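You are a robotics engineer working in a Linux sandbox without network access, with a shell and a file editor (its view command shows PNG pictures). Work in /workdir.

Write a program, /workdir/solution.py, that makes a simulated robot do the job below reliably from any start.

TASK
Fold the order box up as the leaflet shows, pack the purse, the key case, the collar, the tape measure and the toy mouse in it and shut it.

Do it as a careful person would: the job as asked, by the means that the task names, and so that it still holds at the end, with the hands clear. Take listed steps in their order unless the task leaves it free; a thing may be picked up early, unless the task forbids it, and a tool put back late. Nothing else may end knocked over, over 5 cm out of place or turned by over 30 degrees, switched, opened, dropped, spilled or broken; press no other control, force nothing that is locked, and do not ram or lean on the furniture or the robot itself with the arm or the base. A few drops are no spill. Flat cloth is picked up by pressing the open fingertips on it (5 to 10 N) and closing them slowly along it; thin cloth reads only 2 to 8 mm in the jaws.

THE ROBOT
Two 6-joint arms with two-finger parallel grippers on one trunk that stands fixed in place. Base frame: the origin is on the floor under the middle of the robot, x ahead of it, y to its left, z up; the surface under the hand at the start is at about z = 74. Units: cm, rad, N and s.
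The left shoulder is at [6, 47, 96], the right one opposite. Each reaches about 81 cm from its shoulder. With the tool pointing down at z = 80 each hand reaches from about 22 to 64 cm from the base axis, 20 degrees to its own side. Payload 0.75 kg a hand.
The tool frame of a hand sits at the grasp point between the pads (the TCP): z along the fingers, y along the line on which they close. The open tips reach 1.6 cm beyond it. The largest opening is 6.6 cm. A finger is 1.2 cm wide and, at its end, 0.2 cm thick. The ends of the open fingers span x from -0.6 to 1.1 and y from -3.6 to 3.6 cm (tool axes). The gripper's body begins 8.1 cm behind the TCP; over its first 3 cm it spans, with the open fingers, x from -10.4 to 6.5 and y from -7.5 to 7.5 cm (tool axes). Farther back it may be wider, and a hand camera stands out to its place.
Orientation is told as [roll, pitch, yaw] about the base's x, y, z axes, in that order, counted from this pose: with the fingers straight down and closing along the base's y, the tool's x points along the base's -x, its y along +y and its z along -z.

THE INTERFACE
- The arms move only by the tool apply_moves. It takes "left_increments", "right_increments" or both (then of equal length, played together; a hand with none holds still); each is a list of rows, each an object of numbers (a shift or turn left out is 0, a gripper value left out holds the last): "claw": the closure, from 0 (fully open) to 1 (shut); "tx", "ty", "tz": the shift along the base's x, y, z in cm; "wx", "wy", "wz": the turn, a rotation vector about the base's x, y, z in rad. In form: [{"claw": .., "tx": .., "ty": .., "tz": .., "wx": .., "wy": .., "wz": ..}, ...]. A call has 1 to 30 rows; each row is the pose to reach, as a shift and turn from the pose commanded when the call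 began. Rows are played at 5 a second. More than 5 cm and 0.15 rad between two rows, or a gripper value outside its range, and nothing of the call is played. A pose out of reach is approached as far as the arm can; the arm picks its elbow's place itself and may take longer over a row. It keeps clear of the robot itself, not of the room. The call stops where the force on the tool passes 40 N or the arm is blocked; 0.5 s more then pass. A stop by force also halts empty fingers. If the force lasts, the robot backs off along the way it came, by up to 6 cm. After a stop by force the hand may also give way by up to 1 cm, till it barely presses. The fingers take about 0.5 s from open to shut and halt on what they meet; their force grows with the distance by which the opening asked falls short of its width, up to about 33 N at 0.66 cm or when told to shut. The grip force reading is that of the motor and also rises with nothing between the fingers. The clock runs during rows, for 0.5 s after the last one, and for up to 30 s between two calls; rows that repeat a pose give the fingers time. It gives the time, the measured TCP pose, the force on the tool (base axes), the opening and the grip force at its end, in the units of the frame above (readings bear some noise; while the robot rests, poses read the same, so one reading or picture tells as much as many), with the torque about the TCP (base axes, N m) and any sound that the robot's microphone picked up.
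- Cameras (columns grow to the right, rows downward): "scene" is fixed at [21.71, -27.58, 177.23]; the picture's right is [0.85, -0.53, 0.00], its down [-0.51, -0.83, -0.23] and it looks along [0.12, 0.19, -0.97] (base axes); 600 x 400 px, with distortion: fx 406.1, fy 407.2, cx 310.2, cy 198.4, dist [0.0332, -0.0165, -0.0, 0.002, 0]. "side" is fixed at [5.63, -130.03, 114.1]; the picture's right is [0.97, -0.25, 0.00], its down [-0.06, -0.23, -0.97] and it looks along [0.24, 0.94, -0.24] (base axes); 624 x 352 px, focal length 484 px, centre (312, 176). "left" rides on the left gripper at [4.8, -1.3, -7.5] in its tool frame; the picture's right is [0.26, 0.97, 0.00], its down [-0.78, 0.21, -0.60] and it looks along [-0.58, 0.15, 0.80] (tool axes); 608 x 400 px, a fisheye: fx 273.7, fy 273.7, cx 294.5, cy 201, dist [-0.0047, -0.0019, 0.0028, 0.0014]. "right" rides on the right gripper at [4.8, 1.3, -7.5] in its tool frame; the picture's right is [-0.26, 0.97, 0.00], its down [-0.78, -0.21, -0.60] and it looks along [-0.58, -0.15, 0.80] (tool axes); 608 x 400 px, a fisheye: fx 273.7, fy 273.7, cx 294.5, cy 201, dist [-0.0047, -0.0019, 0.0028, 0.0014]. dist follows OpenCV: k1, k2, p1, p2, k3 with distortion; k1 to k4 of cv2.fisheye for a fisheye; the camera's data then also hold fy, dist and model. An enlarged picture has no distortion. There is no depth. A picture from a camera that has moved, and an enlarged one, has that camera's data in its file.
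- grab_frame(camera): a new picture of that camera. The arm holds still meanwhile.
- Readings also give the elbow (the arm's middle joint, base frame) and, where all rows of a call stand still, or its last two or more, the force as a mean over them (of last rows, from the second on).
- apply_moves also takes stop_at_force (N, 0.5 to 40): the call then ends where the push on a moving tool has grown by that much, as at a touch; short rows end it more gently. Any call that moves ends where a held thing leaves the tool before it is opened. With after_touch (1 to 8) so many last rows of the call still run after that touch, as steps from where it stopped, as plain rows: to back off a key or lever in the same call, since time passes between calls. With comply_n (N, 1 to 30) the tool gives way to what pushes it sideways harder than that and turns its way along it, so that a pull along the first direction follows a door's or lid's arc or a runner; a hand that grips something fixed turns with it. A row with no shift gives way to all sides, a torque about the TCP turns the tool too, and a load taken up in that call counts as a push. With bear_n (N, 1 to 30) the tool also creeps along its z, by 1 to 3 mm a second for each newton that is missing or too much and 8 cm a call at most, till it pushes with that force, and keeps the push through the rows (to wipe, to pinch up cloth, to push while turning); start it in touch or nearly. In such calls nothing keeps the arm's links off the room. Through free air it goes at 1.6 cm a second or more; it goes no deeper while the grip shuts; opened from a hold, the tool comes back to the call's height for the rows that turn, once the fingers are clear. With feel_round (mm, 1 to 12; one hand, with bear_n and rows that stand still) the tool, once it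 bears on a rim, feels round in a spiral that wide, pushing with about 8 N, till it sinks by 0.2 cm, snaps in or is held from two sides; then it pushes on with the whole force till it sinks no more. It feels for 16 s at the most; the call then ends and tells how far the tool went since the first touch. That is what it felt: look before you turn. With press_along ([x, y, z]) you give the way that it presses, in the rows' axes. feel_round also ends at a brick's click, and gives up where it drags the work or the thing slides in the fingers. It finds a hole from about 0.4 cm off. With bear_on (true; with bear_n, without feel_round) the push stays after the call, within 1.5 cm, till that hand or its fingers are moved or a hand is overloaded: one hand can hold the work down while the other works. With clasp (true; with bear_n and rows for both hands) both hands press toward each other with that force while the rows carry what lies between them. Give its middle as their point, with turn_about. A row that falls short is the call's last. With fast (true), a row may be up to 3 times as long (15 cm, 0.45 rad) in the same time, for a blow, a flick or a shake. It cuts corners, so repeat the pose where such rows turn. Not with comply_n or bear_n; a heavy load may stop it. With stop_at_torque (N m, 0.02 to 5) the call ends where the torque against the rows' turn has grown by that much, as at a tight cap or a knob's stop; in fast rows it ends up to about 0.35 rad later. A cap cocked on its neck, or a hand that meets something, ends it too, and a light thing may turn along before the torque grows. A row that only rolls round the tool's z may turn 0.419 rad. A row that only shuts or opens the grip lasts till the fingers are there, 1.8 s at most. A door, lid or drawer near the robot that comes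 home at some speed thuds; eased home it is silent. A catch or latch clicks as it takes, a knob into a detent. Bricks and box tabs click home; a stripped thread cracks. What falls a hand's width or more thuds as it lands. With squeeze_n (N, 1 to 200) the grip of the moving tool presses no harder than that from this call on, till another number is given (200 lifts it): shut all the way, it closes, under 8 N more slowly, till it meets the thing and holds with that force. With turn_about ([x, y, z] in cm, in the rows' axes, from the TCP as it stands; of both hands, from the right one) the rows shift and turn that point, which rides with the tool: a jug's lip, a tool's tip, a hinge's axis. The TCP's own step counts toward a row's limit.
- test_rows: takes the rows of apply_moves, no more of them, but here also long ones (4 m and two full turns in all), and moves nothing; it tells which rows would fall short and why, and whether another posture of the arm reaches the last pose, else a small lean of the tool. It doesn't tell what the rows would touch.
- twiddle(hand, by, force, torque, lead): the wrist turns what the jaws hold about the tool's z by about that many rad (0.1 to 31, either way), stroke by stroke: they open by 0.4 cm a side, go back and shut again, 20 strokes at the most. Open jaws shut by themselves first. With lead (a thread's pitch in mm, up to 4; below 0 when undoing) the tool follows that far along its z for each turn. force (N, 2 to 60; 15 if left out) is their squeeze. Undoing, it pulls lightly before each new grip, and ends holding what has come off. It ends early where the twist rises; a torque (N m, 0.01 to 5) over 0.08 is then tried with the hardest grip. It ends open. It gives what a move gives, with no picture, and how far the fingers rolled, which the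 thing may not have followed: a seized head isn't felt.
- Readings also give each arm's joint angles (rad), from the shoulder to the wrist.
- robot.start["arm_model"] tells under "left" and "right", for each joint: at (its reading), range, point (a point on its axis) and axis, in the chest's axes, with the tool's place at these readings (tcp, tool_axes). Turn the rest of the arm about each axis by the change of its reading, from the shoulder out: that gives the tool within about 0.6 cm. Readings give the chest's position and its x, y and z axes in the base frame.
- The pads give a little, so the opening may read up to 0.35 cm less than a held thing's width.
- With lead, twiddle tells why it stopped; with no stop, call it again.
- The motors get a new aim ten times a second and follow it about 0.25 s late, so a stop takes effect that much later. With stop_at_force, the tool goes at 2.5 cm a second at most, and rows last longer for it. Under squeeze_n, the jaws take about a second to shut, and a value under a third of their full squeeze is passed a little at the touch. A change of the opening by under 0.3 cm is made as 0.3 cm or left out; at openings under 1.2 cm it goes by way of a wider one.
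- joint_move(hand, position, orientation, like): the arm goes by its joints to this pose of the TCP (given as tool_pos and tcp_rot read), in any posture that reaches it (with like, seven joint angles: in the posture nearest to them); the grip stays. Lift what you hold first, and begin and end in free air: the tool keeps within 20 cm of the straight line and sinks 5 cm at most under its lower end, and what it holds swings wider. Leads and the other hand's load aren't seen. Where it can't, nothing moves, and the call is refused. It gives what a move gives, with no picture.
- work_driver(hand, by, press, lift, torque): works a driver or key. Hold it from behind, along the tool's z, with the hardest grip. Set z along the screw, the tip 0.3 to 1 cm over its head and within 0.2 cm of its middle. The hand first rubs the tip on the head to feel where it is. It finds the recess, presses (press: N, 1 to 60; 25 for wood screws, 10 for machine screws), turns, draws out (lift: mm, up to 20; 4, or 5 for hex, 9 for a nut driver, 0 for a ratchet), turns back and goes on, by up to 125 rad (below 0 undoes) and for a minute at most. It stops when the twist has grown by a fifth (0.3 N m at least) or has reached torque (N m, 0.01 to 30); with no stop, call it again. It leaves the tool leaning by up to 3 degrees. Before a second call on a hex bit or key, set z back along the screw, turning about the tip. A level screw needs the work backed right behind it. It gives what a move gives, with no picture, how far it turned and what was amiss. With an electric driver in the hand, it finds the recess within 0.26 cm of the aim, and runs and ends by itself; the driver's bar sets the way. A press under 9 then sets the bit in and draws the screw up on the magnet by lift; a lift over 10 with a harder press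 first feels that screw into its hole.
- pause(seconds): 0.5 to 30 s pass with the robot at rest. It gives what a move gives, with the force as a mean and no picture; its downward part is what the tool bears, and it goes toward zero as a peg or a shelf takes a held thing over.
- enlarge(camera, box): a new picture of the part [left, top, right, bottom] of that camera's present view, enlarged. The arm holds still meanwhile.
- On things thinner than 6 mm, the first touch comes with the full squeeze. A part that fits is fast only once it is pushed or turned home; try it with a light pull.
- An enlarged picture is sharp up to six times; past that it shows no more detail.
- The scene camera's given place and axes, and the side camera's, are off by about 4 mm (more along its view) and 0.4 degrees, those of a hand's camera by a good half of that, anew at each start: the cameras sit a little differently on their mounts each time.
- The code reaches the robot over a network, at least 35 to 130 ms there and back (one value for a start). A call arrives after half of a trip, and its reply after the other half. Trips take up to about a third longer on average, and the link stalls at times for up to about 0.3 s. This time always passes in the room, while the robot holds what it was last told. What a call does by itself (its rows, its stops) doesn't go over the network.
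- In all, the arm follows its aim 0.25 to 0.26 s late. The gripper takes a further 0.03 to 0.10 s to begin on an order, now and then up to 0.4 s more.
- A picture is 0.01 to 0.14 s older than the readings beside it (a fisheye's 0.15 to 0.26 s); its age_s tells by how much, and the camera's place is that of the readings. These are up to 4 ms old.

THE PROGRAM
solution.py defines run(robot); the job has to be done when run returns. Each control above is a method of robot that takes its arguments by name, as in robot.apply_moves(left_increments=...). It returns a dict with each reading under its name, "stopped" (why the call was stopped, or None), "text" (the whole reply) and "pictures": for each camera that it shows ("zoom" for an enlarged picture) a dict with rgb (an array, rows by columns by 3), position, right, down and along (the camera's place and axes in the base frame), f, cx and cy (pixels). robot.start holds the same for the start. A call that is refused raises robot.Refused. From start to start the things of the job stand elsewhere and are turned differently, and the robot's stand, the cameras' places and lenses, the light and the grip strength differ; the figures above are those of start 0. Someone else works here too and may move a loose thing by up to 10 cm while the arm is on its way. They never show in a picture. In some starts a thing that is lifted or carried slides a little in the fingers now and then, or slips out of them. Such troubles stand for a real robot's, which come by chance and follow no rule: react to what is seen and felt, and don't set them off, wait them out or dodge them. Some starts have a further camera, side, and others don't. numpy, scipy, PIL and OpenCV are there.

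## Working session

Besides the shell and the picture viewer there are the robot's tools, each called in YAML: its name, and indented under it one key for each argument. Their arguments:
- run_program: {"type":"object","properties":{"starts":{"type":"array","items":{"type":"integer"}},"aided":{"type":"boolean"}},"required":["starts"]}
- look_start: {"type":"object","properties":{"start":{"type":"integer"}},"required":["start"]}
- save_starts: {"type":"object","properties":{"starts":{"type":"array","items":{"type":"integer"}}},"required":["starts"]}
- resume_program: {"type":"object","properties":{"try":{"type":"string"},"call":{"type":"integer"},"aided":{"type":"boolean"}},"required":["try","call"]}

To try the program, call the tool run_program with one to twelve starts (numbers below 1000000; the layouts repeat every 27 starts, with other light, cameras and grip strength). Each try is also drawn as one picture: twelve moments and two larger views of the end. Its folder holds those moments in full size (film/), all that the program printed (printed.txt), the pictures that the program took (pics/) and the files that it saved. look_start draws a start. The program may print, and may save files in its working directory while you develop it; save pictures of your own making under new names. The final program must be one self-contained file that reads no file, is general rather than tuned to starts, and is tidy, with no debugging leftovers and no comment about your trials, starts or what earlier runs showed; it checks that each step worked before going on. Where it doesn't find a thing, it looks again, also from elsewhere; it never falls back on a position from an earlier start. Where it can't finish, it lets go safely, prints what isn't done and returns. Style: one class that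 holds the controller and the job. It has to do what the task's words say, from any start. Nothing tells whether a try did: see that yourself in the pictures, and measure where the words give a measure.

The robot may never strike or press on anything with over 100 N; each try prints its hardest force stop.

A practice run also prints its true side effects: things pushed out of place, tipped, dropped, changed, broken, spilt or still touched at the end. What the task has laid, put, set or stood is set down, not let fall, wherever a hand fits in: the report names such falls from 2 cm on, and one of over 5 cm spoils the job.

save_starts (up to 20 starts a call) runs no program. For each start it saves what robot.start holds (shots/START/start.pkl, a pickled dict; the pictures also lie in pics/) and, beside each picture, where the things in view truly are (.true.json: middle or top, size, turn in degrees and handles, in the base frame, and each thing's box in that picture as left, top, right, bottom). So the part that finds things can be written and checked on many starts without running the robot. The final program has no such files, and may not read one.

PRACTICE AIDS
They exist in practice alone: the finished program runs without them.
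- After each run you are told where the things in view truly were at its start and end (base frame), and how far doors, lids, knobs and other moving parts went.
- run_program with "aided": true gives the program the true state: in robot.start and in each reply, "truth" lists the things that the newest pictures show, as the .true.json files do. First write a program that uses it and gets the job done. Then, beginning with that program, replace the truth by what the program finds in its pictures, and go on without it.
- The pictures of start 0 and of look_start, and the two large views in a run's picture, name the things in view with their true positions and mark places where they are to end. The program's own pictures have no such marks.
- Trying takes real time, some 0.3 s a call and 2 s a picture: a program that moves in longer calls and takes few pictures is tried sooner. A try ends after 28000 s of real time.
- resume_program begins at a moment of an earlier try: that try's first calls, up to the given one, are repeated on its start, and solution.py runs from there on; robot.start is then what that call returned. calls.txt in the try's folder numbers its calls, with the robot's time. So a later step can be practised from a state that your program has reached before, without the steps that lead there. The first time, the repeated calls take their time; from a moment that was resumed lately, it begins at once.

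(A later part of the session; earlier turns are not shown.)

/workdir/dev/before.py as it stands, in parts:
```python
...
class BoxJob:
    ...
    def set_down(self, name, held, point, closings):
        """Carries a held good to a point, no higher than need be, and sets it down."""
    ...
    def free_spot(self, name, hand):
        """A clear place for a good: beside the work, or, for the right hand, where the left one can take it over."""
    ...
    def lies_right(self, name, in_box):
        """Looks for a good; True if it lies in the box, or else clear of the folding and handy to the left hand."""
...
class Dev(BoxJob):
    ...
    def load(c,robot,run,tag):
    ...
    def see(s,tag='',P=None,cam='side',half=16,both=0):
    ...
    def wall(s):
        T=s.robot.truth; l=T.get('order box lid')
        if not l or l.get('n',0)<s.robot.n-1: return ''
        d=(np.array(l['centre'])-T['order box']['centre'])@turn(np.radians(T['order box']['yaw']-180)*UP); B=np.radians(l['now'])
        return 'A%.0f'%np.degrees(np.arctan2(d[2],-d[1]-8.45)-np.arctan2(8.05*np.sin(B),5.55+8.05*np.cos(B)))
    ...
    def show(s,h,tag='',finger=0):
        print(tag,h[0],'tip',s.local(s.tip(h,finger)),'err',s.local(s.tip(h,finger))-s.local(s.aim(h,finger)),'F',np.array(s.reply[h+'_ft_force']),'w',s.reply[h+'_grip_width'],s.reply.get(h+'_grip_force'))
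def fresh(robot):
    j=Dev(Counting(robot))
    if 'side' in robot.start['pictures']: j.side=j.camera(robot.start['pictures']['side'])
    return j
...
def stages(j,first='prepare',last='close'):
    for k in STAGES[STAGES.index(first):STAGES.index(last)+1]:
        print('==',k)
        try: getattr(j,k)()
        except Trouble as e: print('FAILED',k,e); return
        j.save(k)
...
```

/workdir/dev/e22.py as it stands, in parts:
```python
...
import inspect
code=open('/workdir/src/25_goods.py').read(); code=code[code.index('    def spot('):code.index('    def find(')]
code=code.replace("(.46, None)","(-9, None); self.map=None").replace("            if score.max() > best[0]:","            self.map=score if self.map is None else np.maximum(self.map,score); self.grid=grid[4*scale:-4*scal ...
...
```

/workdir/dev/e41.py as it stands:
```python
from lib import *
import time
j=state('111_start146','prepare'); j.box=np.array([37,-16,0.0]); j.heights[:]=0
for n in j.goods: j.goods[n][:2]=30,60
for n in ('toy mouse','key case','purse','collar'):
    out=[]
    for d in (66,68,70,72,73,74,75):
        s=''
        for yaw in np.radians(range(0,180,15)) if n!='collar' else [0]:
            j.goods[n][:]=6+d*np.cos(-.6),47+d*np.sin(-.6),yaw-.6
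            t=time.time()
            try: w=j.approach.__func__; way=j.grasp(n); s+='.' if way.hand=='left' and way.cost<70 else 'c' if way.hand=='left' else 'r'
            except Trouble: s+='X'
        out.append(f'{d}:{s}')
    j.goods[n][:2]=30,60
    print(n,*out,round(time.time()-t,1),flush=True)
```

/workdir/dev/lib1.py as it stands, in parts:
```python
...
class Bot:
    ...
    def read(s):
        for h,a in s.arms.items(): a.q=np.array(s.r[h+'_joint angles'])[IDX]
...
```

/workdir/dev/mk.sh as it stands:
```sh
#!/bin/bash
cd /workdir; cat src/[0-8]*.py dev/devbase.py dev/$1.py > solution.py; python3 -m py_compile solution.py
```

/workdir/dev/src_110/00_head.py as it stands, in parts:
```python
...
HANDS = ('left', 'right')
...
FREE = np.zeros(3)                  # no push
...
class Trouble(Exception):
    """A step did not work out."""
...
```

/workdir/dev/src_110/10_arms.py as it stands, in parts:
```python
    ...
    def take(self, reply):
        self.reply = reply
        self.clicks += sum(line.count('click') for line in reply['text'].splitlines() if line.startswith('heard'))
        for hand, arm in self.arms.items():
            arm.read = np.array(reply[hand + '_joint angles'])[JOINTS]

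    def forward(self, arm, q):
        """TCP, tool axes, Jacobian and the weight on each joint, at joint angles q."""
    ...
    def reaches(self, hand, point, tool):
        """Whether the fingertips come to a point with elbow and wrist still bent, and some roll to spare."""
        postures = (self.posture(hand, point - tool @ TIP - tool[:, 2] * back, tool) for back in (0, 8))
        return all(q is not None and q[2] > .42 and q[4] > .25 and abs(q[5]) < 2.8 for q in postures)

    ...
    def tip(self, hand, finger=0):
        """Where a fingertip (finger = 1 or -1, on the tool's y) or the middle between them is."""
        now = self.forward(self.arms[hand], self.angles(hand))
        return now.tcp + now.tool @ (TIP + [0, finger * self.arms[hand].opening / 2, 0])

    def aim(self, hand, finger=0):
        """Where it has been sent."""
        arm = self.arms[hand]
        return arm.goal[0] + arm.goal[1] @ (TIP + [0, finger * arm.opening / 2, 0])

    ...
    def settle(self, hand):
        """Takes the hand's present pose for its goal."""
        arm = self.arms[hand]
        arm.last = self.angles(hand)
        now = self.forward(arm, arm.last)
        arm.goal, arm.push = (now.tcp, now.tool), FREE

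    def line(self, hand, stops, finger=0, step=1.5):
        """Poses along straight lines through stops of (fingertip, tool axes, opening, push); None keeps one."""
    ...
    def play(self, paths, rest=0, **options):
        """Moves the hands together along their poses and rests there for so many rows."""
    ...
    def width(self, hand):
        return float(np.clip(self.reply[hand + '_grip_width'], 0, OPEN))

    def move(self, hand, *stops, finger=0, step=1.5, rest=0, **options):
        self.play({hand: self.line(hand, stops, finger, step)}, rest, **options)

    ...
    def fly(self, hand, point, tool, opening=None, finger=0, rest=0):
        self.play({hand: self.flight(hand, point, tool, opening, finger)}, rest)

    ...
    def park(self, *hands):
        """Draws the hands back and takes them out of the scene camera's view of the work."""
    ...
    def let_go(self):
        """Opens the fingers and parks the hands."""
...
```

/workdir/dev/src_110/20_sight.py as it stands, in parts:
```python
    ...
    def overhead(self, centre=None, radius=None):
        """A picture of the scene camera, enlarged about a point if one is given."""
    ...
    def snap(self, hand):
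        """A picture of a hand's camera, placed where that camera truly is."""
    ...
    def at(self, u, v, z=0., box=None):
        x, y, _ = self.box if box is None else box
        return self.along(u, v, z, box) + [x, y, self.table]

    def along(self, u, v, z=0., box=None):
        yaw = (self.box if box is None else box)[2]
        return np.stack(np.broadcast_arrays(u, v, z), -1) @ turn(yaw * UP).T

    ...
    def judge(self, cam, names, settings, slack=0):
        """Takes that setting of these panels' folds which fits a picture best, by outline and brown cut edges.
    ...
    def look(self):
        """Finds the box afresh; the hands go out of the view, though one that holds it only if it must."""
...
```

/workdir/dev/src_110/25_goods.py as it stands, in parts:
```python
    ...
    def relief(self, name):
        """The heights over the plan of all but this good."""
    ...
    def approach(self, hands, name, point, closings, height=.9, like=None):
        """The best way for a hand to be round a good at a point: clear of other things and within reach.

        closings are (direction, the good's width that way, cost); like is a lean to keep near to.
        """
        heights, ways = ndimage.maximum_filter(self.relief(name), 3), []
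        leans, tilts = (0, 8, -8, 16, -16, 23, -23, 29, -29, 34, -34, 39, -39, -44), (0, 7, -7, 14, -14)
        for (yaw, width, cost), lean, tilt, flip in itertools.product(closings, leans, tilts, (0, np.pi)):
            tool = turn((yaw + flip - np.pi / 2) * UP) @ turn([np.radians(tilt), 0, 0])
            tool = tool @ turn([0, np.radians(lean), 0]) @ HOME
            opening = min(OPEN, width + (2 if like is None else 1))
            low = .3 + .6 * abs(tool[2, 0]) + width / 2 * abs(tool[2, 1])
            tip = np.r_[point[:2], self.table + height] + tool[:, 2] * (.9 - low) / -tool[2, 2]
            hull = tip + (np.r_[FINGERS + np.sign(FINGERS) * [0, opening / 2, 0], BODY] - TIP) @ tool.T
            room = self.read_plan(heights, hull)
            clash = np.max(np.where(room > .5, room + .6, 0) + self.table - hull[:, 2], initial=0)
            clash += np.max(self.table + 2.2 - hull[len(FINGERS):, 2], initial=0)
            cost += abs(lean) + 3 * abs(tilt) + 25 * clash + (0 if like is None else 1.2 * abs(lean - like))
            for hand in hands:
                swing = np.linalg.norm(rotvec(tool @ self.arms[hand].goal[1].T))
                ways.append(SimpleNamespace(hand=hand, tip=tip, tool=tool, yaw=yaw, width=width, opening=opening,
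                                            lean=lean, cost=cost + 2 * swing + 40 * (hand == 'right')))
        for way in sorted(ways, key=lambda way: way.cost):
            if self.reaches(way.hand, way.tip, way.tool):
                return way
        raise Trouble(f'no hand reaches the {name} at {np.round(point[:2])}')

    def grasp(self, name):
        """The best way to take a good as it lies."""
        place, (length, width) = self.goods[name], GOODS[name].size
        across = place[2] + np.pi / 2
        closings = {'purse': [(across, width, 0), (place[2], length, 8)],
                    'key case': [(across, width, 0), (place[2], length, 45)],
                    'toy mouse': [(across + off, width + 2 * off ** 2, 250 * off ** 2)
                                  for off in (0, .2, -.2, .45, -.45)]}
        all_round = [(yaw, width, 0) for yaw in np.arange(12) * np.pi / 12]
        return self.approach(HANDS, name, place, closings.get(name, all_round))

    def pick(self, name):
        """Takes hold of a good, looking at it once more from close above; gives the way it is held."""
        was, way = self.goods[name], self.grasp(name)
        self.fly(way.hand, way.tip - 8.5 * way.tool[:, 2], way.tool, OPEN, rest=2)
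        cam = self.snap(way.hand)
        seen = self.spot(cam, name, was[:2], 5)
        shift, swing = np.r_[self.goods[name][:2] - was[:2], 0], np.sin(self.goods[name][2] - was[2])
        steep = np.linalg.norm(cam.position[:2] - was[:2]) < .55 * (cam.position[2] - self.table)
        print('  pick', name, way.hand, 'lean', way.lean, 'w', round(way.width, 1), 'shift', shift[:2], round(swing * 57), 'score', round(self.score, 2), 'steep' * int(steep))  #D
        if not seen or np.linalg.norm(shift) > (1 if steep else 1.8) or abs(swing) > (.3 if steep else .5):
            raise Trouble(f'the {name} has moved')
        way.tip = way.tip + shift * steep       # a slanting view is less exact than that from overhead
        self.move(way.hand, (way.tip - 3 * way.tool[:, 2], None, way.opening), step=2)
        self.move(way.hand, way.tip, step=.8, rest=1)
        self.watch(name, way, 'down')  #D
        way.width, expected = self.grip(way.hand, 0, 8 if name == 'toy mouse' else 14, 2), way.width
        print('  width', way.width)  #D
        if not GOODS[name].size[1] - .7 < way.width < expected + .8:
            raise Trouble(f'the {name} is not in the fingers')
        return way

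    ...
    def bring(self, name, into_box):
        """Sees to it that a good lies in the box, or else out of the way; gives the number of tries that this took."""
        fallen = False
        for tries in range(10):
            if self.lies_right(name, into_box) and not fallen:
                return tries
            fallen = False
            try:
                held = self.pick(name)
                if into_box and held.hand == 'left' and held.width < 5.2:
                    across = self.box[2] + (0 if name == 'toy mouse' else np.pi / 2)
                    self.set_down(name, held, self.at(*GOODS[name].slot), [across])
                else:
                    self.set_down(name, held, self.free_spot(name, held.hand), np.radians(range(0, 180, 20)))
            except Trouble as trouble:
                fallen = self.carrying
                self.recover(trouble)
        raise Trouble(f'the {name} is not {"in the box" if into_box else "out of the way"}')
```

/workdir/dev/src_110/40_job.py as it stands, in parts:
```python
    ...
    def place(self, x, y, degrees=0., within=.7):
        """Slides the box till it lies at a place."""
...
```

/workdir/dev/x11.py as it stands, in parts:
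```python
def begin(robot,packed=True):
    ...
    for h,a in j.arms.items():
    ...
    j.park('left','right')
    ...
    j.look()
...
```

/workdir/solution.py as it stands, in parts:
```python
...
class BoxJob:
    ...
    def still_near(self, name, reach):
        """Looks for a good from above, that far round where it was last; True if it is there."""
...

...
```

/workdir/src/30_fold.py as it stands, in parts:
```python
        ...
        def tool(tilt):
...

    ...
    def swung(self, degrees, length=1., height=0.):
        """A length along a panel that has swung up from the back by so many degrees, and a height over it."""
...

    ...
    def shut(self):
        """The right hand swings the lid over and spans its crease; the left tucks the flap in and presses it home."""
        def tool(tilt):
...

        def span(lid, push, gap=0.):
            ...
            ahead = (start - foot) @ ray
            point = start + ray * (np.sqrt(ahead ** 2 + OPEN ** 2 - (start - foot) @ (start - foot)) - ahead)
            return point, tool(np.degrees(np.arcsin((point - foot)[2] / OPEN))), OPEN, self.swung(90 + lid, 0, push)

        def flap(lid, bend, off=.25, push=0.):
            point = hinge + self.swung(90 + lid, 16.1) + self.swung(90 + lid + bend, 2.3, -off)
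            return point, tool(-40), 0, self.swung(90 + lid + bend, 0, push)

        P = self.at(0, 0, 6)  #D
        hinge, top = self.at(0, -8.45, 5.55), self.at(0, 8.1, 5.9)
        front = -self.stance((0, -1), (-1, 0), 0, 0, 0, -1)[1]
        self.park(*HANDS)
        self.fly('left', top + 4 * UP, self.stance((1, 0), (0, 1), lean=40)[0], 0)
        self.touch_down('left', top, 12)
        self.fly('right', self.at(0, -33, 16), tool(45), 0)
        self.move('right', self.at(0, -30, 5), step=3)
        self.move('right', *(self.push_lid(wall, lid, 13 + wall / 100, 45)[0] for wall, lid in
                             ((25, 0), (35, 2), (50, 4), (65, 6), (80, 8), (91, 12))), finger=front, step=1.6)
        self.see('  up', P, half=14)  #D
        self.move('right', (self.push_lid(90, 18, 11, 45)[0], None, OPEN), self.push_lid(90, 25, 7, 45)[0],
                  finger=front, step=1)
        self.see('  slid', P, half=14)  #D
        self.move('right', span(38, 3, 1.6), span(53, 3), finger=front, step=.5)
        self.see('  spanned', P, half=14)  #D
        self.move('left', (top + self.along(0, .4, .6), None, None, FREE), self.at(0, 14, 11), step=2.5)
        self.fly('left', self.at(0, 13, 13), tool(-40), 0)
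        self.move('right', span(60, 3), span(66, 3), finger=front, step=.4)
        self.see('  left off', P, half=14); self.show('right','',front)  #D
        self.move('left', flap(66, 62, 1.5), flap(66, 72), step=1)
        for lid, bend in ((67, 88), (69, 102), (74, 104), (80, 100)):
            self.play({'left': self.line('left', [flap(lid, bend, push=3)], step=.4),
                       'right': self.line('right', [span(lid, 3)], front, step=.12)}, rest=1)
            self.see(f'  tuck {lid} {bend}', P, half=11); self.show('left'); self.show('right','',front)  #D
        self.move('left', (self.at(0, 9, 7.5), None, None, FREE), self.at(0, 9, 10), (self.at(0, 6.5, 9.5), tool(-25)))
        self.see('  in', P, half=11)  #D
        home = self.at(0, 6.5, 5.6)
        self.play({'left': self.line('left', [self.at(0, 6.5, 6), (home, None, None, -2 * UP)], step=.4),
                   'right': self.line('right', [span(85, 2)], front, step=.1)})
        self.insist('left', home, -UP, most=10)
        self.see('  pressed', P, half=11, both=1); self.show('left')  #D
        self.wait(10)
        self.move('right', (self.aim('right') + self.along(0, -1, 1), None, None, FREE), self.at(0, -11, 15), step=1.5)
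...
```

```bash
cd /workdir; python3 - <<'E'
p='src/25_goods.py'; s=open(p).read()
a=s.index("        across = place[2] + np.pi / 2\n"); b=s.index("    def pick(self, name):")
s=s[:a]+'''        if length == width:
            return self.approach(HANDS, name, place, [(yaw, width, 0) for yaw in np.arange(12) * np.pi / 12])
        offs = (0, .2, -.2, .45, -.45) if name == 'toy mouse' else (0, .2, -.2)
        closings = [(place[2] + np.pi / 2 + off, width + 2 * off ** 2, 400 * off ** 2) for off in offs]
        lengthwise = {'purse': 8, 'toy mouse': 30, 'key case': 45}[name]
        closings += [(place[2] + off, length, lengthwise + 800 * off ** 2) for off in offs[:3]]
        return self.approach(HANDS, name, place, closings)

'''+s[b:]
s=s.replace("""        heights, ways = ndimage.maximum_filter(self.relief(name), 3), []
""","""        berth = .3 * ndimage.maximum_filter(np.minimum(self.heights, 2.5), 5)       # round what is not ours to touch
        heights, ways = np.maximum(ndimage.maximum_filter(self.relief(name), 3), berth), []
""")
s=s.replace("39, -39, -44)","39, -39, -44, -49)")
s=s.replace("""        way.tip = way.tip + shift * steep       # a slanting view is less exact than that from overhead
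""","""        if steep and self.reaches(way.hand, way.tip + shift, way.tool):     # a slanting view is the less exact one
            way.tip = way.tip + shift
""")
s=s.replace("(0 if name == 'toy mouse' else np.pi / 2)","(0 if name == 'toy mouse' and held.width < 3.5 else np.pi / 2)")
open(p,'w').write(s)
p='src/30_fold.py'; s=open(p).read()
a=s.index("        self.fly('left', self.at(0, 13, 13), tool(-40), 0)"); b=s.index("        self.move('left', (self.at(0, 9, 7.5), None, None, FREE)")
s=s[:a]+'''        if not any(tuck() for _ in range(3)):
            raise Trouble('the flap catches on the front wall')
'''+s[b:]
s=s.replace('''        P = self.at(0, 0, 6)  #D
''','''        def tuck():
            """Bends the flap well back while the lid is high, then lowers both; False if it catches on the wall."""
            self.fly('left', self.at(0, 13, 14), tool(-40), 0)
            self.move('right', span(58, 3), finger=front, step=.4)
            self.see('  left off', P, half=14); self.show('right','',front)  #D
            self.move('left', flap(58, 62, 1.5), flap(58, 72), step=1)
            for lid, bend in ((59, 88), (61, 102), (68, 107), (74, 104), (80, 100)):
                self.play({'left': self.line('left', [flap(lid, bend, push=3)], step=.4),
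                           'right': self.line('right', [span(lid, 3)], front, step=.12)}, rest=1)
                self.see(f'  tuck {lid} {bend}', P, half=11); self.show('left')  #D
                if lid > 70 and (self.tip('left') - self.aim('left'))[2] > .45:
                    self.move('left', (self.tip('left') + self.along(0, 4, 1), None, None, FREE), step=.8)
                    return False
            return True

        P = self.at(0, 0, 6)  #D
''')
open(p,'w').write(s)
E
cd dev; timeout 300 python3 e41.py; cd ..; cat >> dev/x11.py <<'E'
def run(robot):
    j=begin(robot); j.box[1]+=.3; j.table-=.2; j.only=('lid','top')
    try: j.shut()
    except Trouble as e: print(e); j.see('stop',j.at(0,0,6),half=11,both=1); j.snap('left'); j.snap('right')
E
dev/mk.sh x11
```

```text
toy mouse 66:............ 68:............ 70:...cc...cc.. 72:..ccccccccc. 73:cccccccccccc 74:XXXXXXXXXXXX 75:XXXXXXXXXXXX 0.5
key case 66:............ 68:....ccccc... 70:...ccccccc.. 72:..ccccccccc. 73:cccccccccccc 74:XXXXXXcXXXXX 75:XXXXXXXXXXXX 0.4
purse 66:............ 68:............ 70:...c.....c.. 72:..ccc...ccc. 73:cccccccccccc 74:XXXXXXcXXXXX 75:XXXXXXXXXXXX 0.4
collar 66:. 68:. 70:. 72:. 73:c 74:X 75:X 0.7
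```

resume_program:
  try: "110_start140"
  call: 579
  aided: true

```text
start 140: the program ran to its end; ended at 1252 s after 40 calls; force stops 0; side effects: none; picture: runs/115_start140/film.png
truly, at the start (base frame, cm): order box middle [41.1, -21.2, 74.1], turned -159.0 degrees; purse middle [60.4, 11.0, 74.9], turned 95.0 degrees; order box inside top [41.1, -21.3, 74.2], turned -159.0 degrees; key case middle [41.7, 9.3, 74.9], turned -105.0 degrees; collar middle [49.9, 8.3, 74.8], turned 105.0 degrees; tape measure middle [31.2, 8.1, 74.8], turned -33.0 degrees; toy mouse middle [54.0, 0.8, 74.9], turned 112.0 degrees; brass paw type middle [33.8, 25.0, 75.1], turned -90.0 degrees; brass e type middle [41.8, 25.0, 75.1], turned -90.0 degrees; brass h type middle [33.8, 30.5, 75.1], turned -90.0 degrees; brass s type middle [49.8, 25.0, 75.1], turned -90.0 degrees; order box right side middle [30.1, -25.5, 74.1], turned to -0.0 degrees (shut 90.0, open 0.0); order box front wall middle [37.0, -10.8, 74.1], turned to -0.0 degrees (shut 90.0, open 0.0); order box wall top middle [36.0, -8.1, 74.1], turned to -0.0 degrees (shut 90.0, open 0.0); order box right front ear middle [26.1, -15.1, 74.1], turned to -0.0 degrees (shut 90.0, open 0.0); order box back wall middle [45.1, -31.6, 74.1], turned to -0.0 degrees (shut 90.0, open 0.0)
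truly, at the end (base frame, cm): order box middle [39.3, 6.0, 74.1], turned -179.0 degrees; purse middle [34.3, 2.7, 75.1], turned 91.0 degrees; order box inside top [39.3, 5.8, 74.2], turned -179.0 degrees; key case middle [43.1, 2.9, 75.1], turned -179.0 degrees; collar middle [34.4, 9.1, 75.0], turned 94.0 degrees; tape measure middle [43.6, 9.2, 75.0], turned -43.0 degrees; toy mouse middle [38.7, 5.9, 75.1], turned 94.0 degrees; order box wall top middle [39.2, 14.2, 79.5], turned to 88.8 degrees (shut 90.0, open 0.0); order box front wall middle [39.2, 14.5, 76.8], turned to 89.5 degrees (shut 90.0, open 0.0); order box inner wall middle [39.2, 13.9, 76.9], turned to 90.4 degrees (shut 90.0, open 0.0); order box lid flap middle [39.2, 13.6, 76.6], turned to 86.0 degrees (shut 90.0, open 0.0); order box right front ear middle [33.0, 14.2, 76.8], turned to 89.6 degrees (shut 90.0, open 0.0); order box back wall middle [39.4, -2.6, 76.8], turned to 88.2 degrees (shut 90.0, open 0.0); order box lid middle [39.3, 5.4, 79.2], turned to 93.9 degrees (shut 90.0, open 0.0); order box right back ear middle [33.1, -2.3, 76.8], turned to 89.5 degrees (shut 90.0, open 0.0); order box left back ear middle [45.6, -2.2, 76.8], turned to 89.5 degrees (shut 90.0, open 0.0)
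truly, parts that move: order box right side turns from 90 (shut) to 0 (open) degrees: -0 at the start, -0 to 89.8 on the way, 89.8 at the end; order box front wall turns from 90 (shut) to 0 (open) degrees: -0 at the start, -0 to 90.4 on the way, 89.5 at the end; order box wall top turns from 90 (shut) to 0 (open) degrees: -0 at the start, -0 to 88.8 on the way, 88.8 at the end; order box right front ear turns from 90 (shut) to 0 (open) degrees: -0 at the start, -0 to 89.6 on the way, 89.6 at the end; order box back wall turns from 90 (shut) to 0 (open) degrees: -0 at the start, -0 to 90.5 on the way, 88.2 at the end; order box lid flap turns from 90 (shut) to 0 (open) degrees: 65.6 at the start, 65 to 100.3 on the way, 86 at the end; order box inner wall turns from 90 (shut) to 0 (open) degrees: 90.4 at the start, 90.4 to 90.4 on the way, 90.4 at the end; order box left front ear turns from 90 (shut) to 0 (open) degrees: 89.6 at the start, 89.6 to 90 on the way, 89.6 at the end
look 79 t1190 [38.72  5.37  0.01] err [0. 0.] 0.0 q244/282 IW0?/90 WT0?/90 FW0?/92 BW0?/35 F66/62 FW0?/89 FFE0?/90 FBE0?/90 FWg0?/99 NW0?/90 NFE0?/89 NBE0?/90 NWg0?/95
  up [39.3, 5.2, 74.1] 0 0 LF66 L14 WT89 RLW94 A90
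  slid [39.4, 5.5, 74.1] 0 0 LF66? L26 WT89 RLW94 A91
  spanned [39.5, 5.7, 74.1] 0 0 LF65 L56 WT89 RLW94? A91
  left off [39.4, 6.1, 74.1] 0 0 LF65 L61 WT89 RLW94 LLW97 A91
 r tip [-0.14 -3.82  8.28] err [-0.14  0.01 -0.34] F [-7.4 -9.9  4.6] w 6.57 0.0
  tuck 59 88 [39.3, 6.2, 74.1] 0 0 LF75 L68 WT89 RLW94 LLW97? A87
 l tip [ 0.07  6.7  12.03] err [ 0.07 -0.11 -0.02] F [-7.5  7.4  3.6] w 0.0 25.4
  tuck 61 102 [39.4, 6.2, 74.1] 0 0 LF100 L71 WT89 RLW94 LLW97? A86
 l tip [ 0.14  6.51 11.34] err [ 0.14 -0.03  0.11] F [-6.3  9.4  4.6] w 0.0 26.3
  tuck 68 107 [39.3, 5.9, 74.1] 1 0 LF97 L78 WT89 RLW94? LLW97? A87
 l tip [-0.03  6.91  9.33] err [-0.03 -0.02  0.02] F [1.8 2.  5.1] w 0.0 25.5
  tuck 74 104 [39.3, 5.9, 74.1] 1 0 LF93 L83 WT89 RLW94? LLW97? A88
 l tip [-0.    7.21  7.74] err [-0.   -0.14  0.04] F [ 2.  -0.3  5.5] w 0.0 25.5
  tuck 80 100 [39.3, 5.9, 74.1] 1 0 LF91 L88 WT89 RLW94? LLW97? A88
 l tip [-0.06  7.42  6.19] err [-0.06 -0.23  0.15] F [2.5 0.2 4.4] w 0.0 25.9
  in [39.3, 5.9, 74.1] 0 0 LF91 L88 WT89 RLW94? LLW97? A89
  pressed [39.3, 6.0, 74.1] 0 0 LF86 L94 WT89 RLW94? LLW97? A89
 l tip [-0.14  6.61  5.45] err [-0.14  0.11 -0.15] F [ 2.2 -0.2  5. ] w 0.0 25.6
  right off [39.3, 6.0, 74.1] 1 0 LF86 L94 WT89 RLW94 LLW97 A89
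```

```bash
cd /workdir; python3 - <<'E'
p='src/30_fold.py'; s=open(p).read()
s=s.replace("""            point = hinge + self.swung(90 + lid, 16.1) + self.swung(90 + lid + bend, 2.3, -off)
""","""            lever = np.interp(lid, (62, 80), (3.5, 2.4))
            point = hinge + self.swung(90 + lid, 16.1) + self.swung(90 + lid + bend, lever, -off)
""")
s=s.replace("flap(58, 62, 1.5), flap(58, 72), step=1)","flap(58, 62, 1.8), flap(58, 72), step=1)")
s=s.replace("((59, 88), (61, 102), (68, 107), (74, 104), (80, 100))","((59, 88), (61, 102), (68, 105), (74, 103), (80, 100))")
open(p,'w').write(s)
E
dev/mk.sh x11
```

```text
(no output)
```

resume_program:
  try: "110_start140"
  call: 579
  aided: true

```text
start 140: the program ran to its end; ended at 1252 s after 40 calls; force stops 0; side effects: none; picture: runs/116_start140/film.png
truly, at the start (base frame, cm): order box middle [41.1, -21.2, 74.1], turned -159.0 degrees; purse middle [60.4, 11.0, 74.9], turned 95.0 degrees; order box inside top [41.1, -21.3, 74.2], turned -159.0 degrees; key case middle [41.7, 9.3, 74.9], turned -105.0 degrees; collar middle [49.9, 8.3, 74.8], turned 105.0 degrees; tape measure middle [31.2, 8.1, 74.8], turned -33.0 degrees; toy mouse middle [54.0, 0.8, 74.9], turned 112.0 degrees; brass paw type middle [33.8, 25.0, 75.1], turned -90.0 degrees; brass e type middle [41.8, 25.0, 75.1], turned -90.0 degrees; brass h type middle [33.8, 30.5, 75.1], turned -90.0 degrees; brass s type middle [49.8, 25.0, 75.1], turned -90.0 degrees; order box right side middle [30.1, -25.5, 74.1], turned to -0.0 degrees (shut 90.0, open 0.0); order box front wall middle [37.0, -10.8, 74.1], turned to -0.0 degrees (shut 90.0, open 0.0); order box wall top middle [36.0, -8.1, 74.1],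 turned to -0.0 degrees (shut 90.0, open 0.0); order box right front ear middle [26.1, -15.1, 74.1], turned to -0.0 degrees (shut 90.0, open 0.0); order box back wall middle [45.1, -31.6, 74.1], turned to -0.0 degrees (shut 90.0, open 0.0)
truly, at the end (base frame, cm): order box middle [39.3, 6.1, 74.1], turned -179.0 degrees; purse middle [34.2, 2.8, 75.1], turned 91.0 degrees; order box inside top [39.3, 6.0, 74.2], turned -179.0 degrees; key case middle [43.1, 3.0, 75.1], turned -179.0 degrees; collar middle [34.4, 9.2, 75.0], turned 94.0 degrees; tape measure middle [43.6, 9.2, 75.0], turned -43.0 degrees; toy mouse middle [38.7, 5.9, 75.1], turned 95.0 degrees; order box wall top middle [39.2, 14.4, 79.5], turned to 88.8 degrees (shut 90.0, open 0.0); order box front wall middle [39.2, 14.6, 76.8], turned to 89.5 degrees (shut 90.0, open 0.0); order box inner wall middle [39.2, 14.1, 76.9], turned to 90.4 degrees (shut 90.0, open 0.0); order box lid flap middle [39.2, 13.7, 76.6], turned to 85.6 degrees (shut 90.0, open 0.0); order box right front ear middle [33.0, 14.3, 76.8], turned to 89.6 degrees (shut 90.0, open 0.0); order box back wall middle [39.4, -2.4, 76.8], turned to 87.9 degrees (shut 90.0, open 0.0); order box lid middle [39.3, 5.6, 79.2], turned to 94.3 degrees (shut 90.0, open 0.0); order box right back ear middle [33.1, -2.2, 76.8], turned to 89.5 degrees (shut 90.0, open 0.0); order box left back ear middle [45.6, -2.1, 76.8], turned to 89.5 degrees (shut 90.0, open 0.0)
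truly, parts that move: order box right side turns from 90 (shut) to 0 (open) degrees: -0 at the start, -0 to 89.8 on the way, 89.8 at the end; order box front wall turns from 90 (shut) to 0 (open) degrees: -0 at the start, -0 to 90.4 on the way, 89.5 at the end; order box wall top turns from 90 (shut) to 0 (open) degrees: -0 at the start, -0 to 88.8 on the way, 88.8 at the end; order box right front ear turns from 90 (shut) to 0 (open) degrees: -0 at the start, -0 to 89.6 on the way, 89.6 at the end; order box back wall turns from 90 (shut) to 0 (open) degrees: -0 at the start, -0 to 90.5 on the way, 87.9 at the end; order box lid flap turns from 90 (shut) to 0 (open) degrees: 65.6 at the start, 65 to 106 on the way, 85.6 at the end; order box inner wall turns from 90 (shut) to 0 (open) degrees: 90.4 at the start, 90.4 to 90.4 on the way, 90.4 at the end; order box left front ear turns from 90 (shut) to 0 (open) degrees: 89.6 at the start, 89.6 to 90 on the way, 89.6 at the end
look 79 t1190 [38.72  5.37  0.01] err [0. 0.] 0.0 q244/282 IW0?/90 WT0?/90 FW0?/92 BW0?/35 F66/62 FW0?/89 FFE0?/90 FBE0?/90 FWg0?/99 NW0?/90 NFE0?/89 NBE0?/90 NWg0?/95
  up [39.3, 5.3, 74.1] 0 0 LF66 L14 WT89 LLW97 A91
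  slid [39.4, 5.5, 74.1] 0 0 LF66? L26 WT89 LLW97? RLW94 A91
  spanned [39.5, 5.7, 74.1] 1 0 LF65 L57 WT89 LLW97? RLW94? A91
  left off [39.3, 6.1, 74.1] 0 0 LF65 L61 WT89 LLW97 RLW94 A91
 r tip [-0.14 -3.82  8.36] err [-0.14  0.01 -0.26] F [ -8.  -10.1   5.4] w 6.6 0.1
  tuck 59 88 [39.3, 6.2, 74.1] 0 0 LF88 L65 WT89 LLW97? RLW94 A89
 l tip [ 0.02  7.26 11.05] err [ 0.02 -0.2   0.01] F [-6.7  6.3  4.1] w 0.0 25.8
  tuck 61 102 [39.3, 6.1, 74.1] 0 0 LF103 L70 WT89 LLW97? RLW94? A87
 l tip [-0.    6.65 10.21] err [-0.   -0.25  0.13] F [-6.7  8.   4.8] w 0.0 25.8
  tuck 68 105 [39.3, 6.2, 74.1] 1 0 LF106 L76 WT89 LLW97? RLW94? A87
 l tip [-0.1   6.97  8.48] err [-0.1  -0.14 -0.02] F [1.1 0.7 4.7] w 0.0 25.8
  tuck 74 103 [39.3, 6.1, 74.1] 1 0 LF100 L82 WT89 LLW97? RLW94? A88
 l tip [-0.01  7.36  7.18] err [-0.01 -0.06 -0.06] F [2.1 0.5 3.3] w 0.0 25.4
  tuck 80 100 [39.3, 6.1, 74.1] 1 0 LF97 L87 WT89 LLW97? RLW94? A88
 l tip [-0.06  7.53  5.96] err [-0.06 -0.12  0.02] F [1.7 1.3 4.3] w 0.0 25.6
  in [39.3, 6.1, 74.1] 1 0 LF91 L88 WT89 LLW97? RLW94? A88
  pressed [39.3, 6.1, 74.1] 1 0 LF86 L94 WT89 LLW97? RLW94? A89
 l tip [-0.19  6.58  5.51] err [-0.19  0.08 -0.09] F [0.4 0.  5.6] w 0.0 25.6
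  right off [39.3, 6.1, 74.1] 1 0 LF86 L94 WT89 LLW97 RLW94 A89
```

```bash
cd /workdir; sed -i 's/j.box\[1\]+=.3; j.table-=.2/j.box[1]-=.4; j.table+=.15/' dev/x11.py; dev/mk.sh x11
```

```text
(no output)
```

resume_program:
  try: "110_start140"
  call: 579
  aided: true

```text
start 140: the program ran to its end; ended at 1252 s after 40 calls; force stops 0; side effects: none; picture: runs/117_start140/film.png
truly, at the start (base frame, cm): order box middle [41.1, -21.2, 74.1], turned -159.0 degrees; purse middle [60.4, 11.0, 74.9], turned 95.0 degrees; order box inside top [41.1, -21.3, 74.2], turned -159.0 degrees; key case middle [41.7, 9.3, 74.9], turned -105.0 degrees; collar middle [49.9, 8.3, 74.8], turned 105.0 degrees; tape measure middle [31.2, 8.1, 74.8], turned -33.0 degrees; toy mouse middle [54.0, 0.8, 74.9], turned 112.0 degrees; brass paw type middle [33.8, 25.0, 75.1], turned -90.0 degrees; brass e type middle [41.8, 25.0, 75.1], turned -90.0 degrees; brass h type middle [33.8, 30.5, 75.1], turned -90.0 degrees; brass s type middle [49.8, 25.0, 75.1], turned -90.0 degrees; order box right side middle [30.1, -25.5, 74.1], turned to -0.0 degrees (shut 90.0, open 0.0); order box front wall middle [37.0, -10.8, 74.1], turned to -0.0 degrees (shut 90.0, open 0.0); order box wall top middle [36.0, -8.1, 74.1], turned to -0.0 degrees (shut 90.0, open 0.0); order box right front ear middle [26.1, -15.1, 74.1], turned to -0.0 degrees (shut 90.0, open 0.0); order box back wall middle [45.1, -31.6, 74.1], turned to -0.0 degrees (shut 90.0, open 0.0)
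truly, at the end (base frame, cm): order box middle [39.2, 5.4, 74.1], turned -179.0 degrees; purse middle [34.1, 2.1, 75.1], turned 91.0 degrees; order box inside top [39.2, 5.3, 74.2], turned -179.0 degrees; key case middle [43.0, 2.3, 75.1], turned -179.0 degrees; collar middle [34.3, 8.5, 75.0], turned 94.0 degrees; tape measure middle [43.5, 8.5, 75.0], turned -43.0 degrees; toy mouse middle [38.6, 5.2, 75.1], turned 95.0 degrees; order box wall top middle [39.1, 13.7, 79.5], turned to 88.8 degrees (shut 90.0, open 0.0); order box front wall middle [39.1, 13.9, 76.8], turned to 89.5 degrees (shut 90.0, open 0.0); order box inner wall middle [39.1, 13.4, 76.9], turned to 90.4 degrees (shut 90.0, open 0.0); order box lid flap middle [39.1, 13.1, 76.7], turned to 86.8 degrees (shut 90.0, open 0.0); order box right front ear middle [32.9, 13.6, 76.8], turned to 89.6 degrees (shut 90.0, open 0.0); order box back wall middle [39.3, -3.1, 76.8], turned to 88.4 degrees (shut 90.0, open 0.0); order box lid middle [39.2, 4.9, 79.3], turned to 93.2 degrees (shut 90.0, open 0.0); order box right back ear middle [33.0, -2.9, 76.8], turned to 89.5 degrees (shut 90.0, open 0.0); order box left back ear middle [45.5, -2.8, 76.8], turned to 89.5 degrees (shut 90.0, open 0.0)
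truly, parts that move: order box right side turns from 90 (shut) to 0 (open) degrees: -0 at the start, -0 to 89.8 on the way, 89.8 at the end; order box front wall turns from 90 (shut) to 0 (open) degrees: -0 at the start, -0 to 89.8 on the way, 89.5 at the end; order box wall top turns from 90 (shut) to 0 (open) degrees: -0 at the start, -0 to 88.8 on the way, 88.8 at the end; order box right front ear turns from 90 (shut) to 0 (open) degrees: -0 at the start, -0 to 89.6 on the way, 89.6 at the end; order box back wall turns from 90 (shut) to 0 (open) degrees: -0 at the start, -0 to 90.5 on the way, 88.4 at the end; order box lid flap turns from 90 (shut) to 0 (open) degrees: 65.6 at the start, 65 to 107 on the way, 86.8 at the end; order box inner wall turns from 90 (shut) to 0 (open) degrees: 90.4 at the start, 90.4 to 90.4 on the way, 90.4 at the end; order box left front ear turns from 90 (shut) to 0 (open) degrees: 89.6 at the start, 89.6 to 89.6 on the way, 89.6 at the end
look 79 t1190 [38.72  5.37  0.01] err [0. 0.] 0.0 q244/282 IW0?/90 WT0?/90 FW0?/92 BW0?/35 F66/62 FW0?/89 FFE0?/90 FBE0?/90 FWg0?/99 NW0?/90 NFE0?/89 NBE0?/90 NWg0?/95
  up [39.3, 5.2, 74.1] 0 0 LF66 L11 WT89 LLW97 RLW94 A90
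  slid [39.3, 5.2, 74.1] 0 0 LF66? L22 WT89 LLW97 RLW94 A90
  spanned [39.3, 5.2, 74.1] 0 0 LF65 L53 WT89 LLW97? RLW94? A91
  left off [39.3, 5.4, 74.1] 0 0 LF65 L57 WT89 LLW97 RLW94 A91
 r tip [-0.18 -3.83  8.34] err [-0.18  0.   -0.27] F [-8.2 -8.8  4.8] w 6.57 0.0
  tuck 59 88 [39.2, 5.5, 74.1] 0 0 LF88 L62 WT89 LLW97? RLW94 A89
 l tip [-0.05  7.25 11.02] err [-0.05 -0.21 -0.02] F [-7.1  7.   4.4] w 0.0 26.1
  tuck 61 102 [39.2, 5.5, 74.1] 0 0 LF106 L63 WT89 LLW97? RLW94? A89
 l tip [-0.05  6.62 10.17] err [-0.05 -0.28  0.09] F [-6.7  8.6  3. ] w 0.0 25.6
  tuck 68 105 [39.2, 5.4, 74.1] 1 0 LF107 L70 WT89 LLW97? RLW94? A89
 l tip [-0.14  6.94  8.52] err [-0.14 -0.17  0.01] F [-0.7  2.1  4.7] w 0.0 25.4
  tuck 74 103 [39.2, 5.4, 74.1] 1 0 LF104 L75 WT89 LLW97? RLW94? A91
 l tip [-0.    7.33  7.31] err [-0.   -0.09  0.08] F [1.7 0.2 4.2] w 0.0 26.2
  tuck 80 100 [39.2, 5.4, 74.1] 1 0 LF103 L80 WT89 LLW97? RLW94? A91
 l tip [-0.09  7.53  5.92] err [-0.09 -0.13 -0.02] F [0.4 0.4 3.8] w 0.0 26.3
  in [39.2, 5.4, 74.1] 1 0 LF96 L81 WT89 LLW97? RLW94? A91
  pressed [39.2, 5.4, 74.1] 1 0 LF88 L92 WT89 LLW97? RLW94? A90
 l tip [-0.25  6.47  5.46] err [-0.25 -0.03 -0.14] F [ 2.6 -1.4  5.4] w 0.0 25.1
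  right off [39.2, 5.4, 74.1] 1 0 LF87 L93 WT89 LLW97 RLW94 A89
```

```bash
cd /workdir; cat >> dev/x11.py <<'E'
def run(robot):
    j=Dev.load(robot,open('/workdir/dev/ref.txt').read().strip(),'prepare'); j.take(robot.start); j.verbose=1
    for h,a in j.arms.items():
        p=j.forward(a,a.read); a.command,a.origin,a.lost,a.opening=a.read.copy(),(p.tcp,p.tool),True,j.width(h); j.settle(h); a.parked=False
    j.park('left','right')
    j.standing=True; j.box=np.array([38.72,5.37,0]); j.only=('lid','back wall')
    for k in j.folds: j.folds[k]=0 if k in('base','lid') else 95 if 'wing' in k else 65 if k=='flap' else 34 if k=='back wall' else 90
    names=('back wall', 'lid', 'flap')
    cam = j.overhead(j.at(0, -7), 30)
    j.judge(cam, names, [(wall, lid, 70) for wall in range(24, 67, 6) for lid in range(6, 49, 6)])
    j.look(); j.see('begin',j.at(0,0,6),half=16,both=1)
    try: j.shut()
    except Trouble as e: print(e); j.see('stop',j.at(0,0,6),half=14,both=1)
E
dev/mk.sh x11
```

```text
(no output)
```

resume_program:
  try: "110_start140"
  call: 603
  aided: true

```text
start 140: the program ran to its end; ended at 1265 s after 19 calls; force stops 2, the hardest at 48 N; side effects: order box lid is still touched; picture: runs/118_start140/film.png
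truly, at the start (base frame, cm): order box middle [41.1, -21.2, 74.1], turned -159.0 degrees; purse middle [60.4, 11.0, 74.9], turned 95.0 degrees; order box inside top [41.1, -21.3, 74.2], turned -159.0 degrees; key case middle [41.7, 9.3, 74.9], turned -105.0 degrees; collar middle [49.9, 8.3, 74.8], turned 105.0 degrees; tape measure middle [31.2, 8.1, 74.8], turned -33.0 degrees; toy mouse middle [54.0, 0.8, 74.9], turned 112.0 degrees; brass paw type middle [33.8, 25.0, 75.1], turned -90.0 degrees; brass e type middle [41.8, 25.0, 75.1], turned -90.0 degrees; brass h type middle [33.8, 30.5, 75.1], turned -90.0 degrees; brass s type middle [49.8, 25.0, 75.1], turned -90.0 degrees; order box right side middle [30.1, -25.5, 74.1], turned to -0.0 degrees (shut 90.0, open 0.0); order box front wall middle [37.0, -10.8, 74.1], turned to -0.0 degrees (shut 90.0, open 0.0); order box wall top middle [36.0, -8.1, 74.1], turned to -0.0 degrees (shut 90.0, open 0.0); order box right front ear middle [26.1, -15.1, 74.1], turned to -0.0 degrees (shut 90.0, open 0.0); order box back wall middle [45.1, -31.6, 74.1], turned to -0.0 degrees (shut 90.0, open 0.0)
truly, at the end (base frame, cm): order box middle [38.2, 11.0, 74.1], turned 174.0 degrees; purse middle [32.6, 8.0, 75.1], turned 83.0 degrees; collar middle [33.5, 14.4, 75.0], turned 87.0 degrees; tape measure middle [42.7, 13.3, 75.0], turned -50.0 degrees; order box wall top middle [39.1, 19.2, 79.5], turned to 95.4 degrees (shut 90.0, open 0.0); order box inner wall middle [39.1, 18.9, 76.8], turned to 83.9 degrees (shut 90.0, open 0.0); order box front wall middle [39.1, 19.4, 76.8], turned to 89.5 degrees (shut 90.0, open 0.0); order box lid middle [37.2, 2.8, 86.3], turned to 51.1 degrees (shut 90.0, open 0.0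); order box back wall middle [37.1, 1.2, 76.4], turned to 60.0 degrees (shut 90.0, open 0.0); order box left lid wing middle [45.9, 3.9, 85.9], turned to 97.6 degrees (shut 90.0, open 0.0); brass e type middle [41.8, 25.0, 75.1], turned -90.0 degrees; order box left side middle [47.1, 9.9, 76.8], turned to 91.3 degrees (shut 90.0, open 0.0); brass paw type middle [33.8, 25.0, 75.1], turned -90.0 degrees; order box right lid wing middle [28.9, 5.9, 85.9], turned to 94.1 degrees (shut 90.0, open 0.0); order box right side middle [29.2, 12.0, 76.8], turned to 91.4 degrees (shut 90.0, open 0.0); order box lid flap middle [37.8, 7.9, 94.0], turned to 66.1 degrees (shut 90.0, open 0.0)
truly, parts that move: order box right side turns from 90 (shut) to 0 (open) degrees: -0 at the start, -0 to 91.4 on the way, 91.4 at the end; order box front wall turns from 90 (shut) to 0 (open) degrees: -0 at the start, -0 to 90.5 on the way, 89.5 at the end; order box wall top turns from 90 (shut) to 0 (open) degrees: -0 at the start, -0 to 97 on the way, 95.4 at the end; order box right front ear turns from 90 (shut) to 0 (open) degrees: -0 at the start, -0 to -0 on the way, -0 at the end; order box back wall turns from 90 (shut) to 0 (open) degrees: -0 at the start, -0 to 90.6 on the way, 60 at the end; order box lid flap turns from 90 (shut) to 0 (open) degrees: 65 at the start, 65 to 99.1 on the way, 66.1 at the end; order box lid turns from 90 (shut) to 0 (open) degrees: 68.1 at the start, 42.6 to 77.2 on the way, 51.1 at the end; order box right back ear turns from 90 (shut) to 0 (open) degrees: 90.1 at the start, 88.4 to 94 on the way, 89 at the end
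JUDGE 1 back wall est [66, 24, 70] true [None, None, None]
SAVED j1 call 79 t 1242.1
look 80 t1242 [38.58  6.84 -8.05] err [0. 0.] -0.1 q312/316 IW84?/90 WT97/90 FW90?/77 BW0?/58 L0?/29 F0?/70 FW0?/106 FFE0?/90 FBE0?/90 FWg0?/95 NW90?/90 NFE0?/90 NBE0?/90 NWg0?/95
begin [37.7, 8.2, 74.1] -8 0  
  up [37.7, 8.2, 74.1] -8 0 LF67 L49 BW60 LLW97 RLW94 A61
  slid [37.7, 8.3, 74.1] -8 0 LF66 L56 BW61 LLW97 RLW94 A61
NOTE 92 ['stopped in row 10 (right hand): the force on the tool passed its limit at 40 N (the readings are from after the stop); the commanded pose is now the measured one']
a move was stopped: stopped in row 10 (right hand): the force on the tool passed its limit at 40 N (the readings are from after the stop); the commanded pose is now the measured one
stop [38.2, 11.0, 74.1] -6 0 LF66 L51 BW60 LLW98 RLW94 A60
```

```bash
cd /workdir; python3 dev/mont.py runs/118_start140 4 .5 2:10
```

```text
runs/118_start140 6
```

View /workdir/dev/v.png

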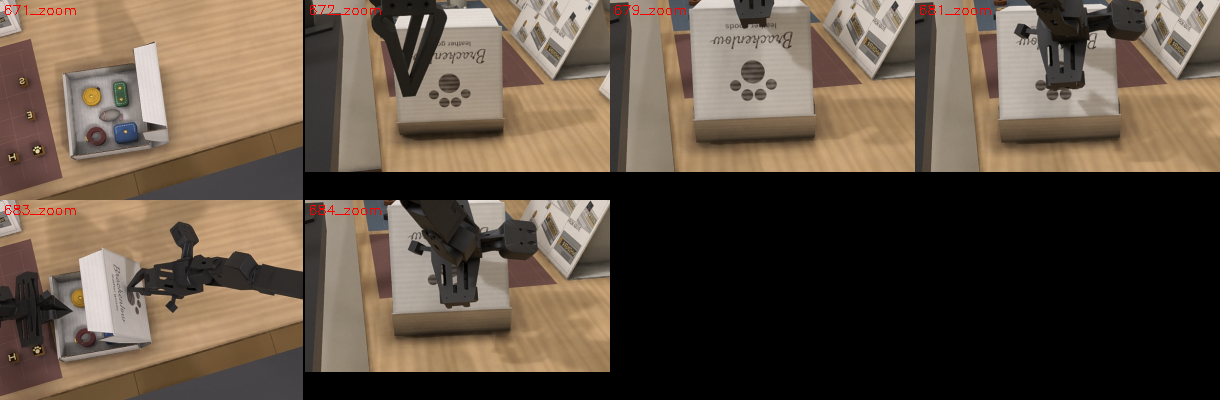

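```bash
cd /workdir; cat > dev/x13.py <<'E'
import contextlib
def run(robot):
    with open('log.txt','w',buffering=1) as f, contextlib.redirect_stdout(f):
        j=fresh(robot); j.cheat=0
        stages(j,last='clear_room')
        base=j.approach
        for name,pickk in (('toy mouse',5),('toy mouse',6),('toy mouse',7),('toy mouse',5),('key case',1),('key case',5),('purse',2),('purse',4)):
            j.lies_right(name,False)
            j.approach=lambda hands,n,point,closings,**k: base(hands,n,point,closings if k else [closings[pickk]],**k)
            try:
                b=j.robot.truth[name]; held=j.pick(name)
                to=j.free_spot(name,held.hand); j.set_down(name,held,to,np.radians(range(0,180,20)))
                j.still_near(name,10); t=j.robot.truth[name]
                print('TEST',name,pickk,'lean',held.lean,'w',held.width,'miss',j.goods[name][:2]-to,'z',t['centre'][2],'tilt',t.get('tilt'))
            except Trouble as e:
                print('TEST',name,pickk,'FAILED',e); j.let_go()
E
dev/mk.sh x13
```

```text
(no output)
```

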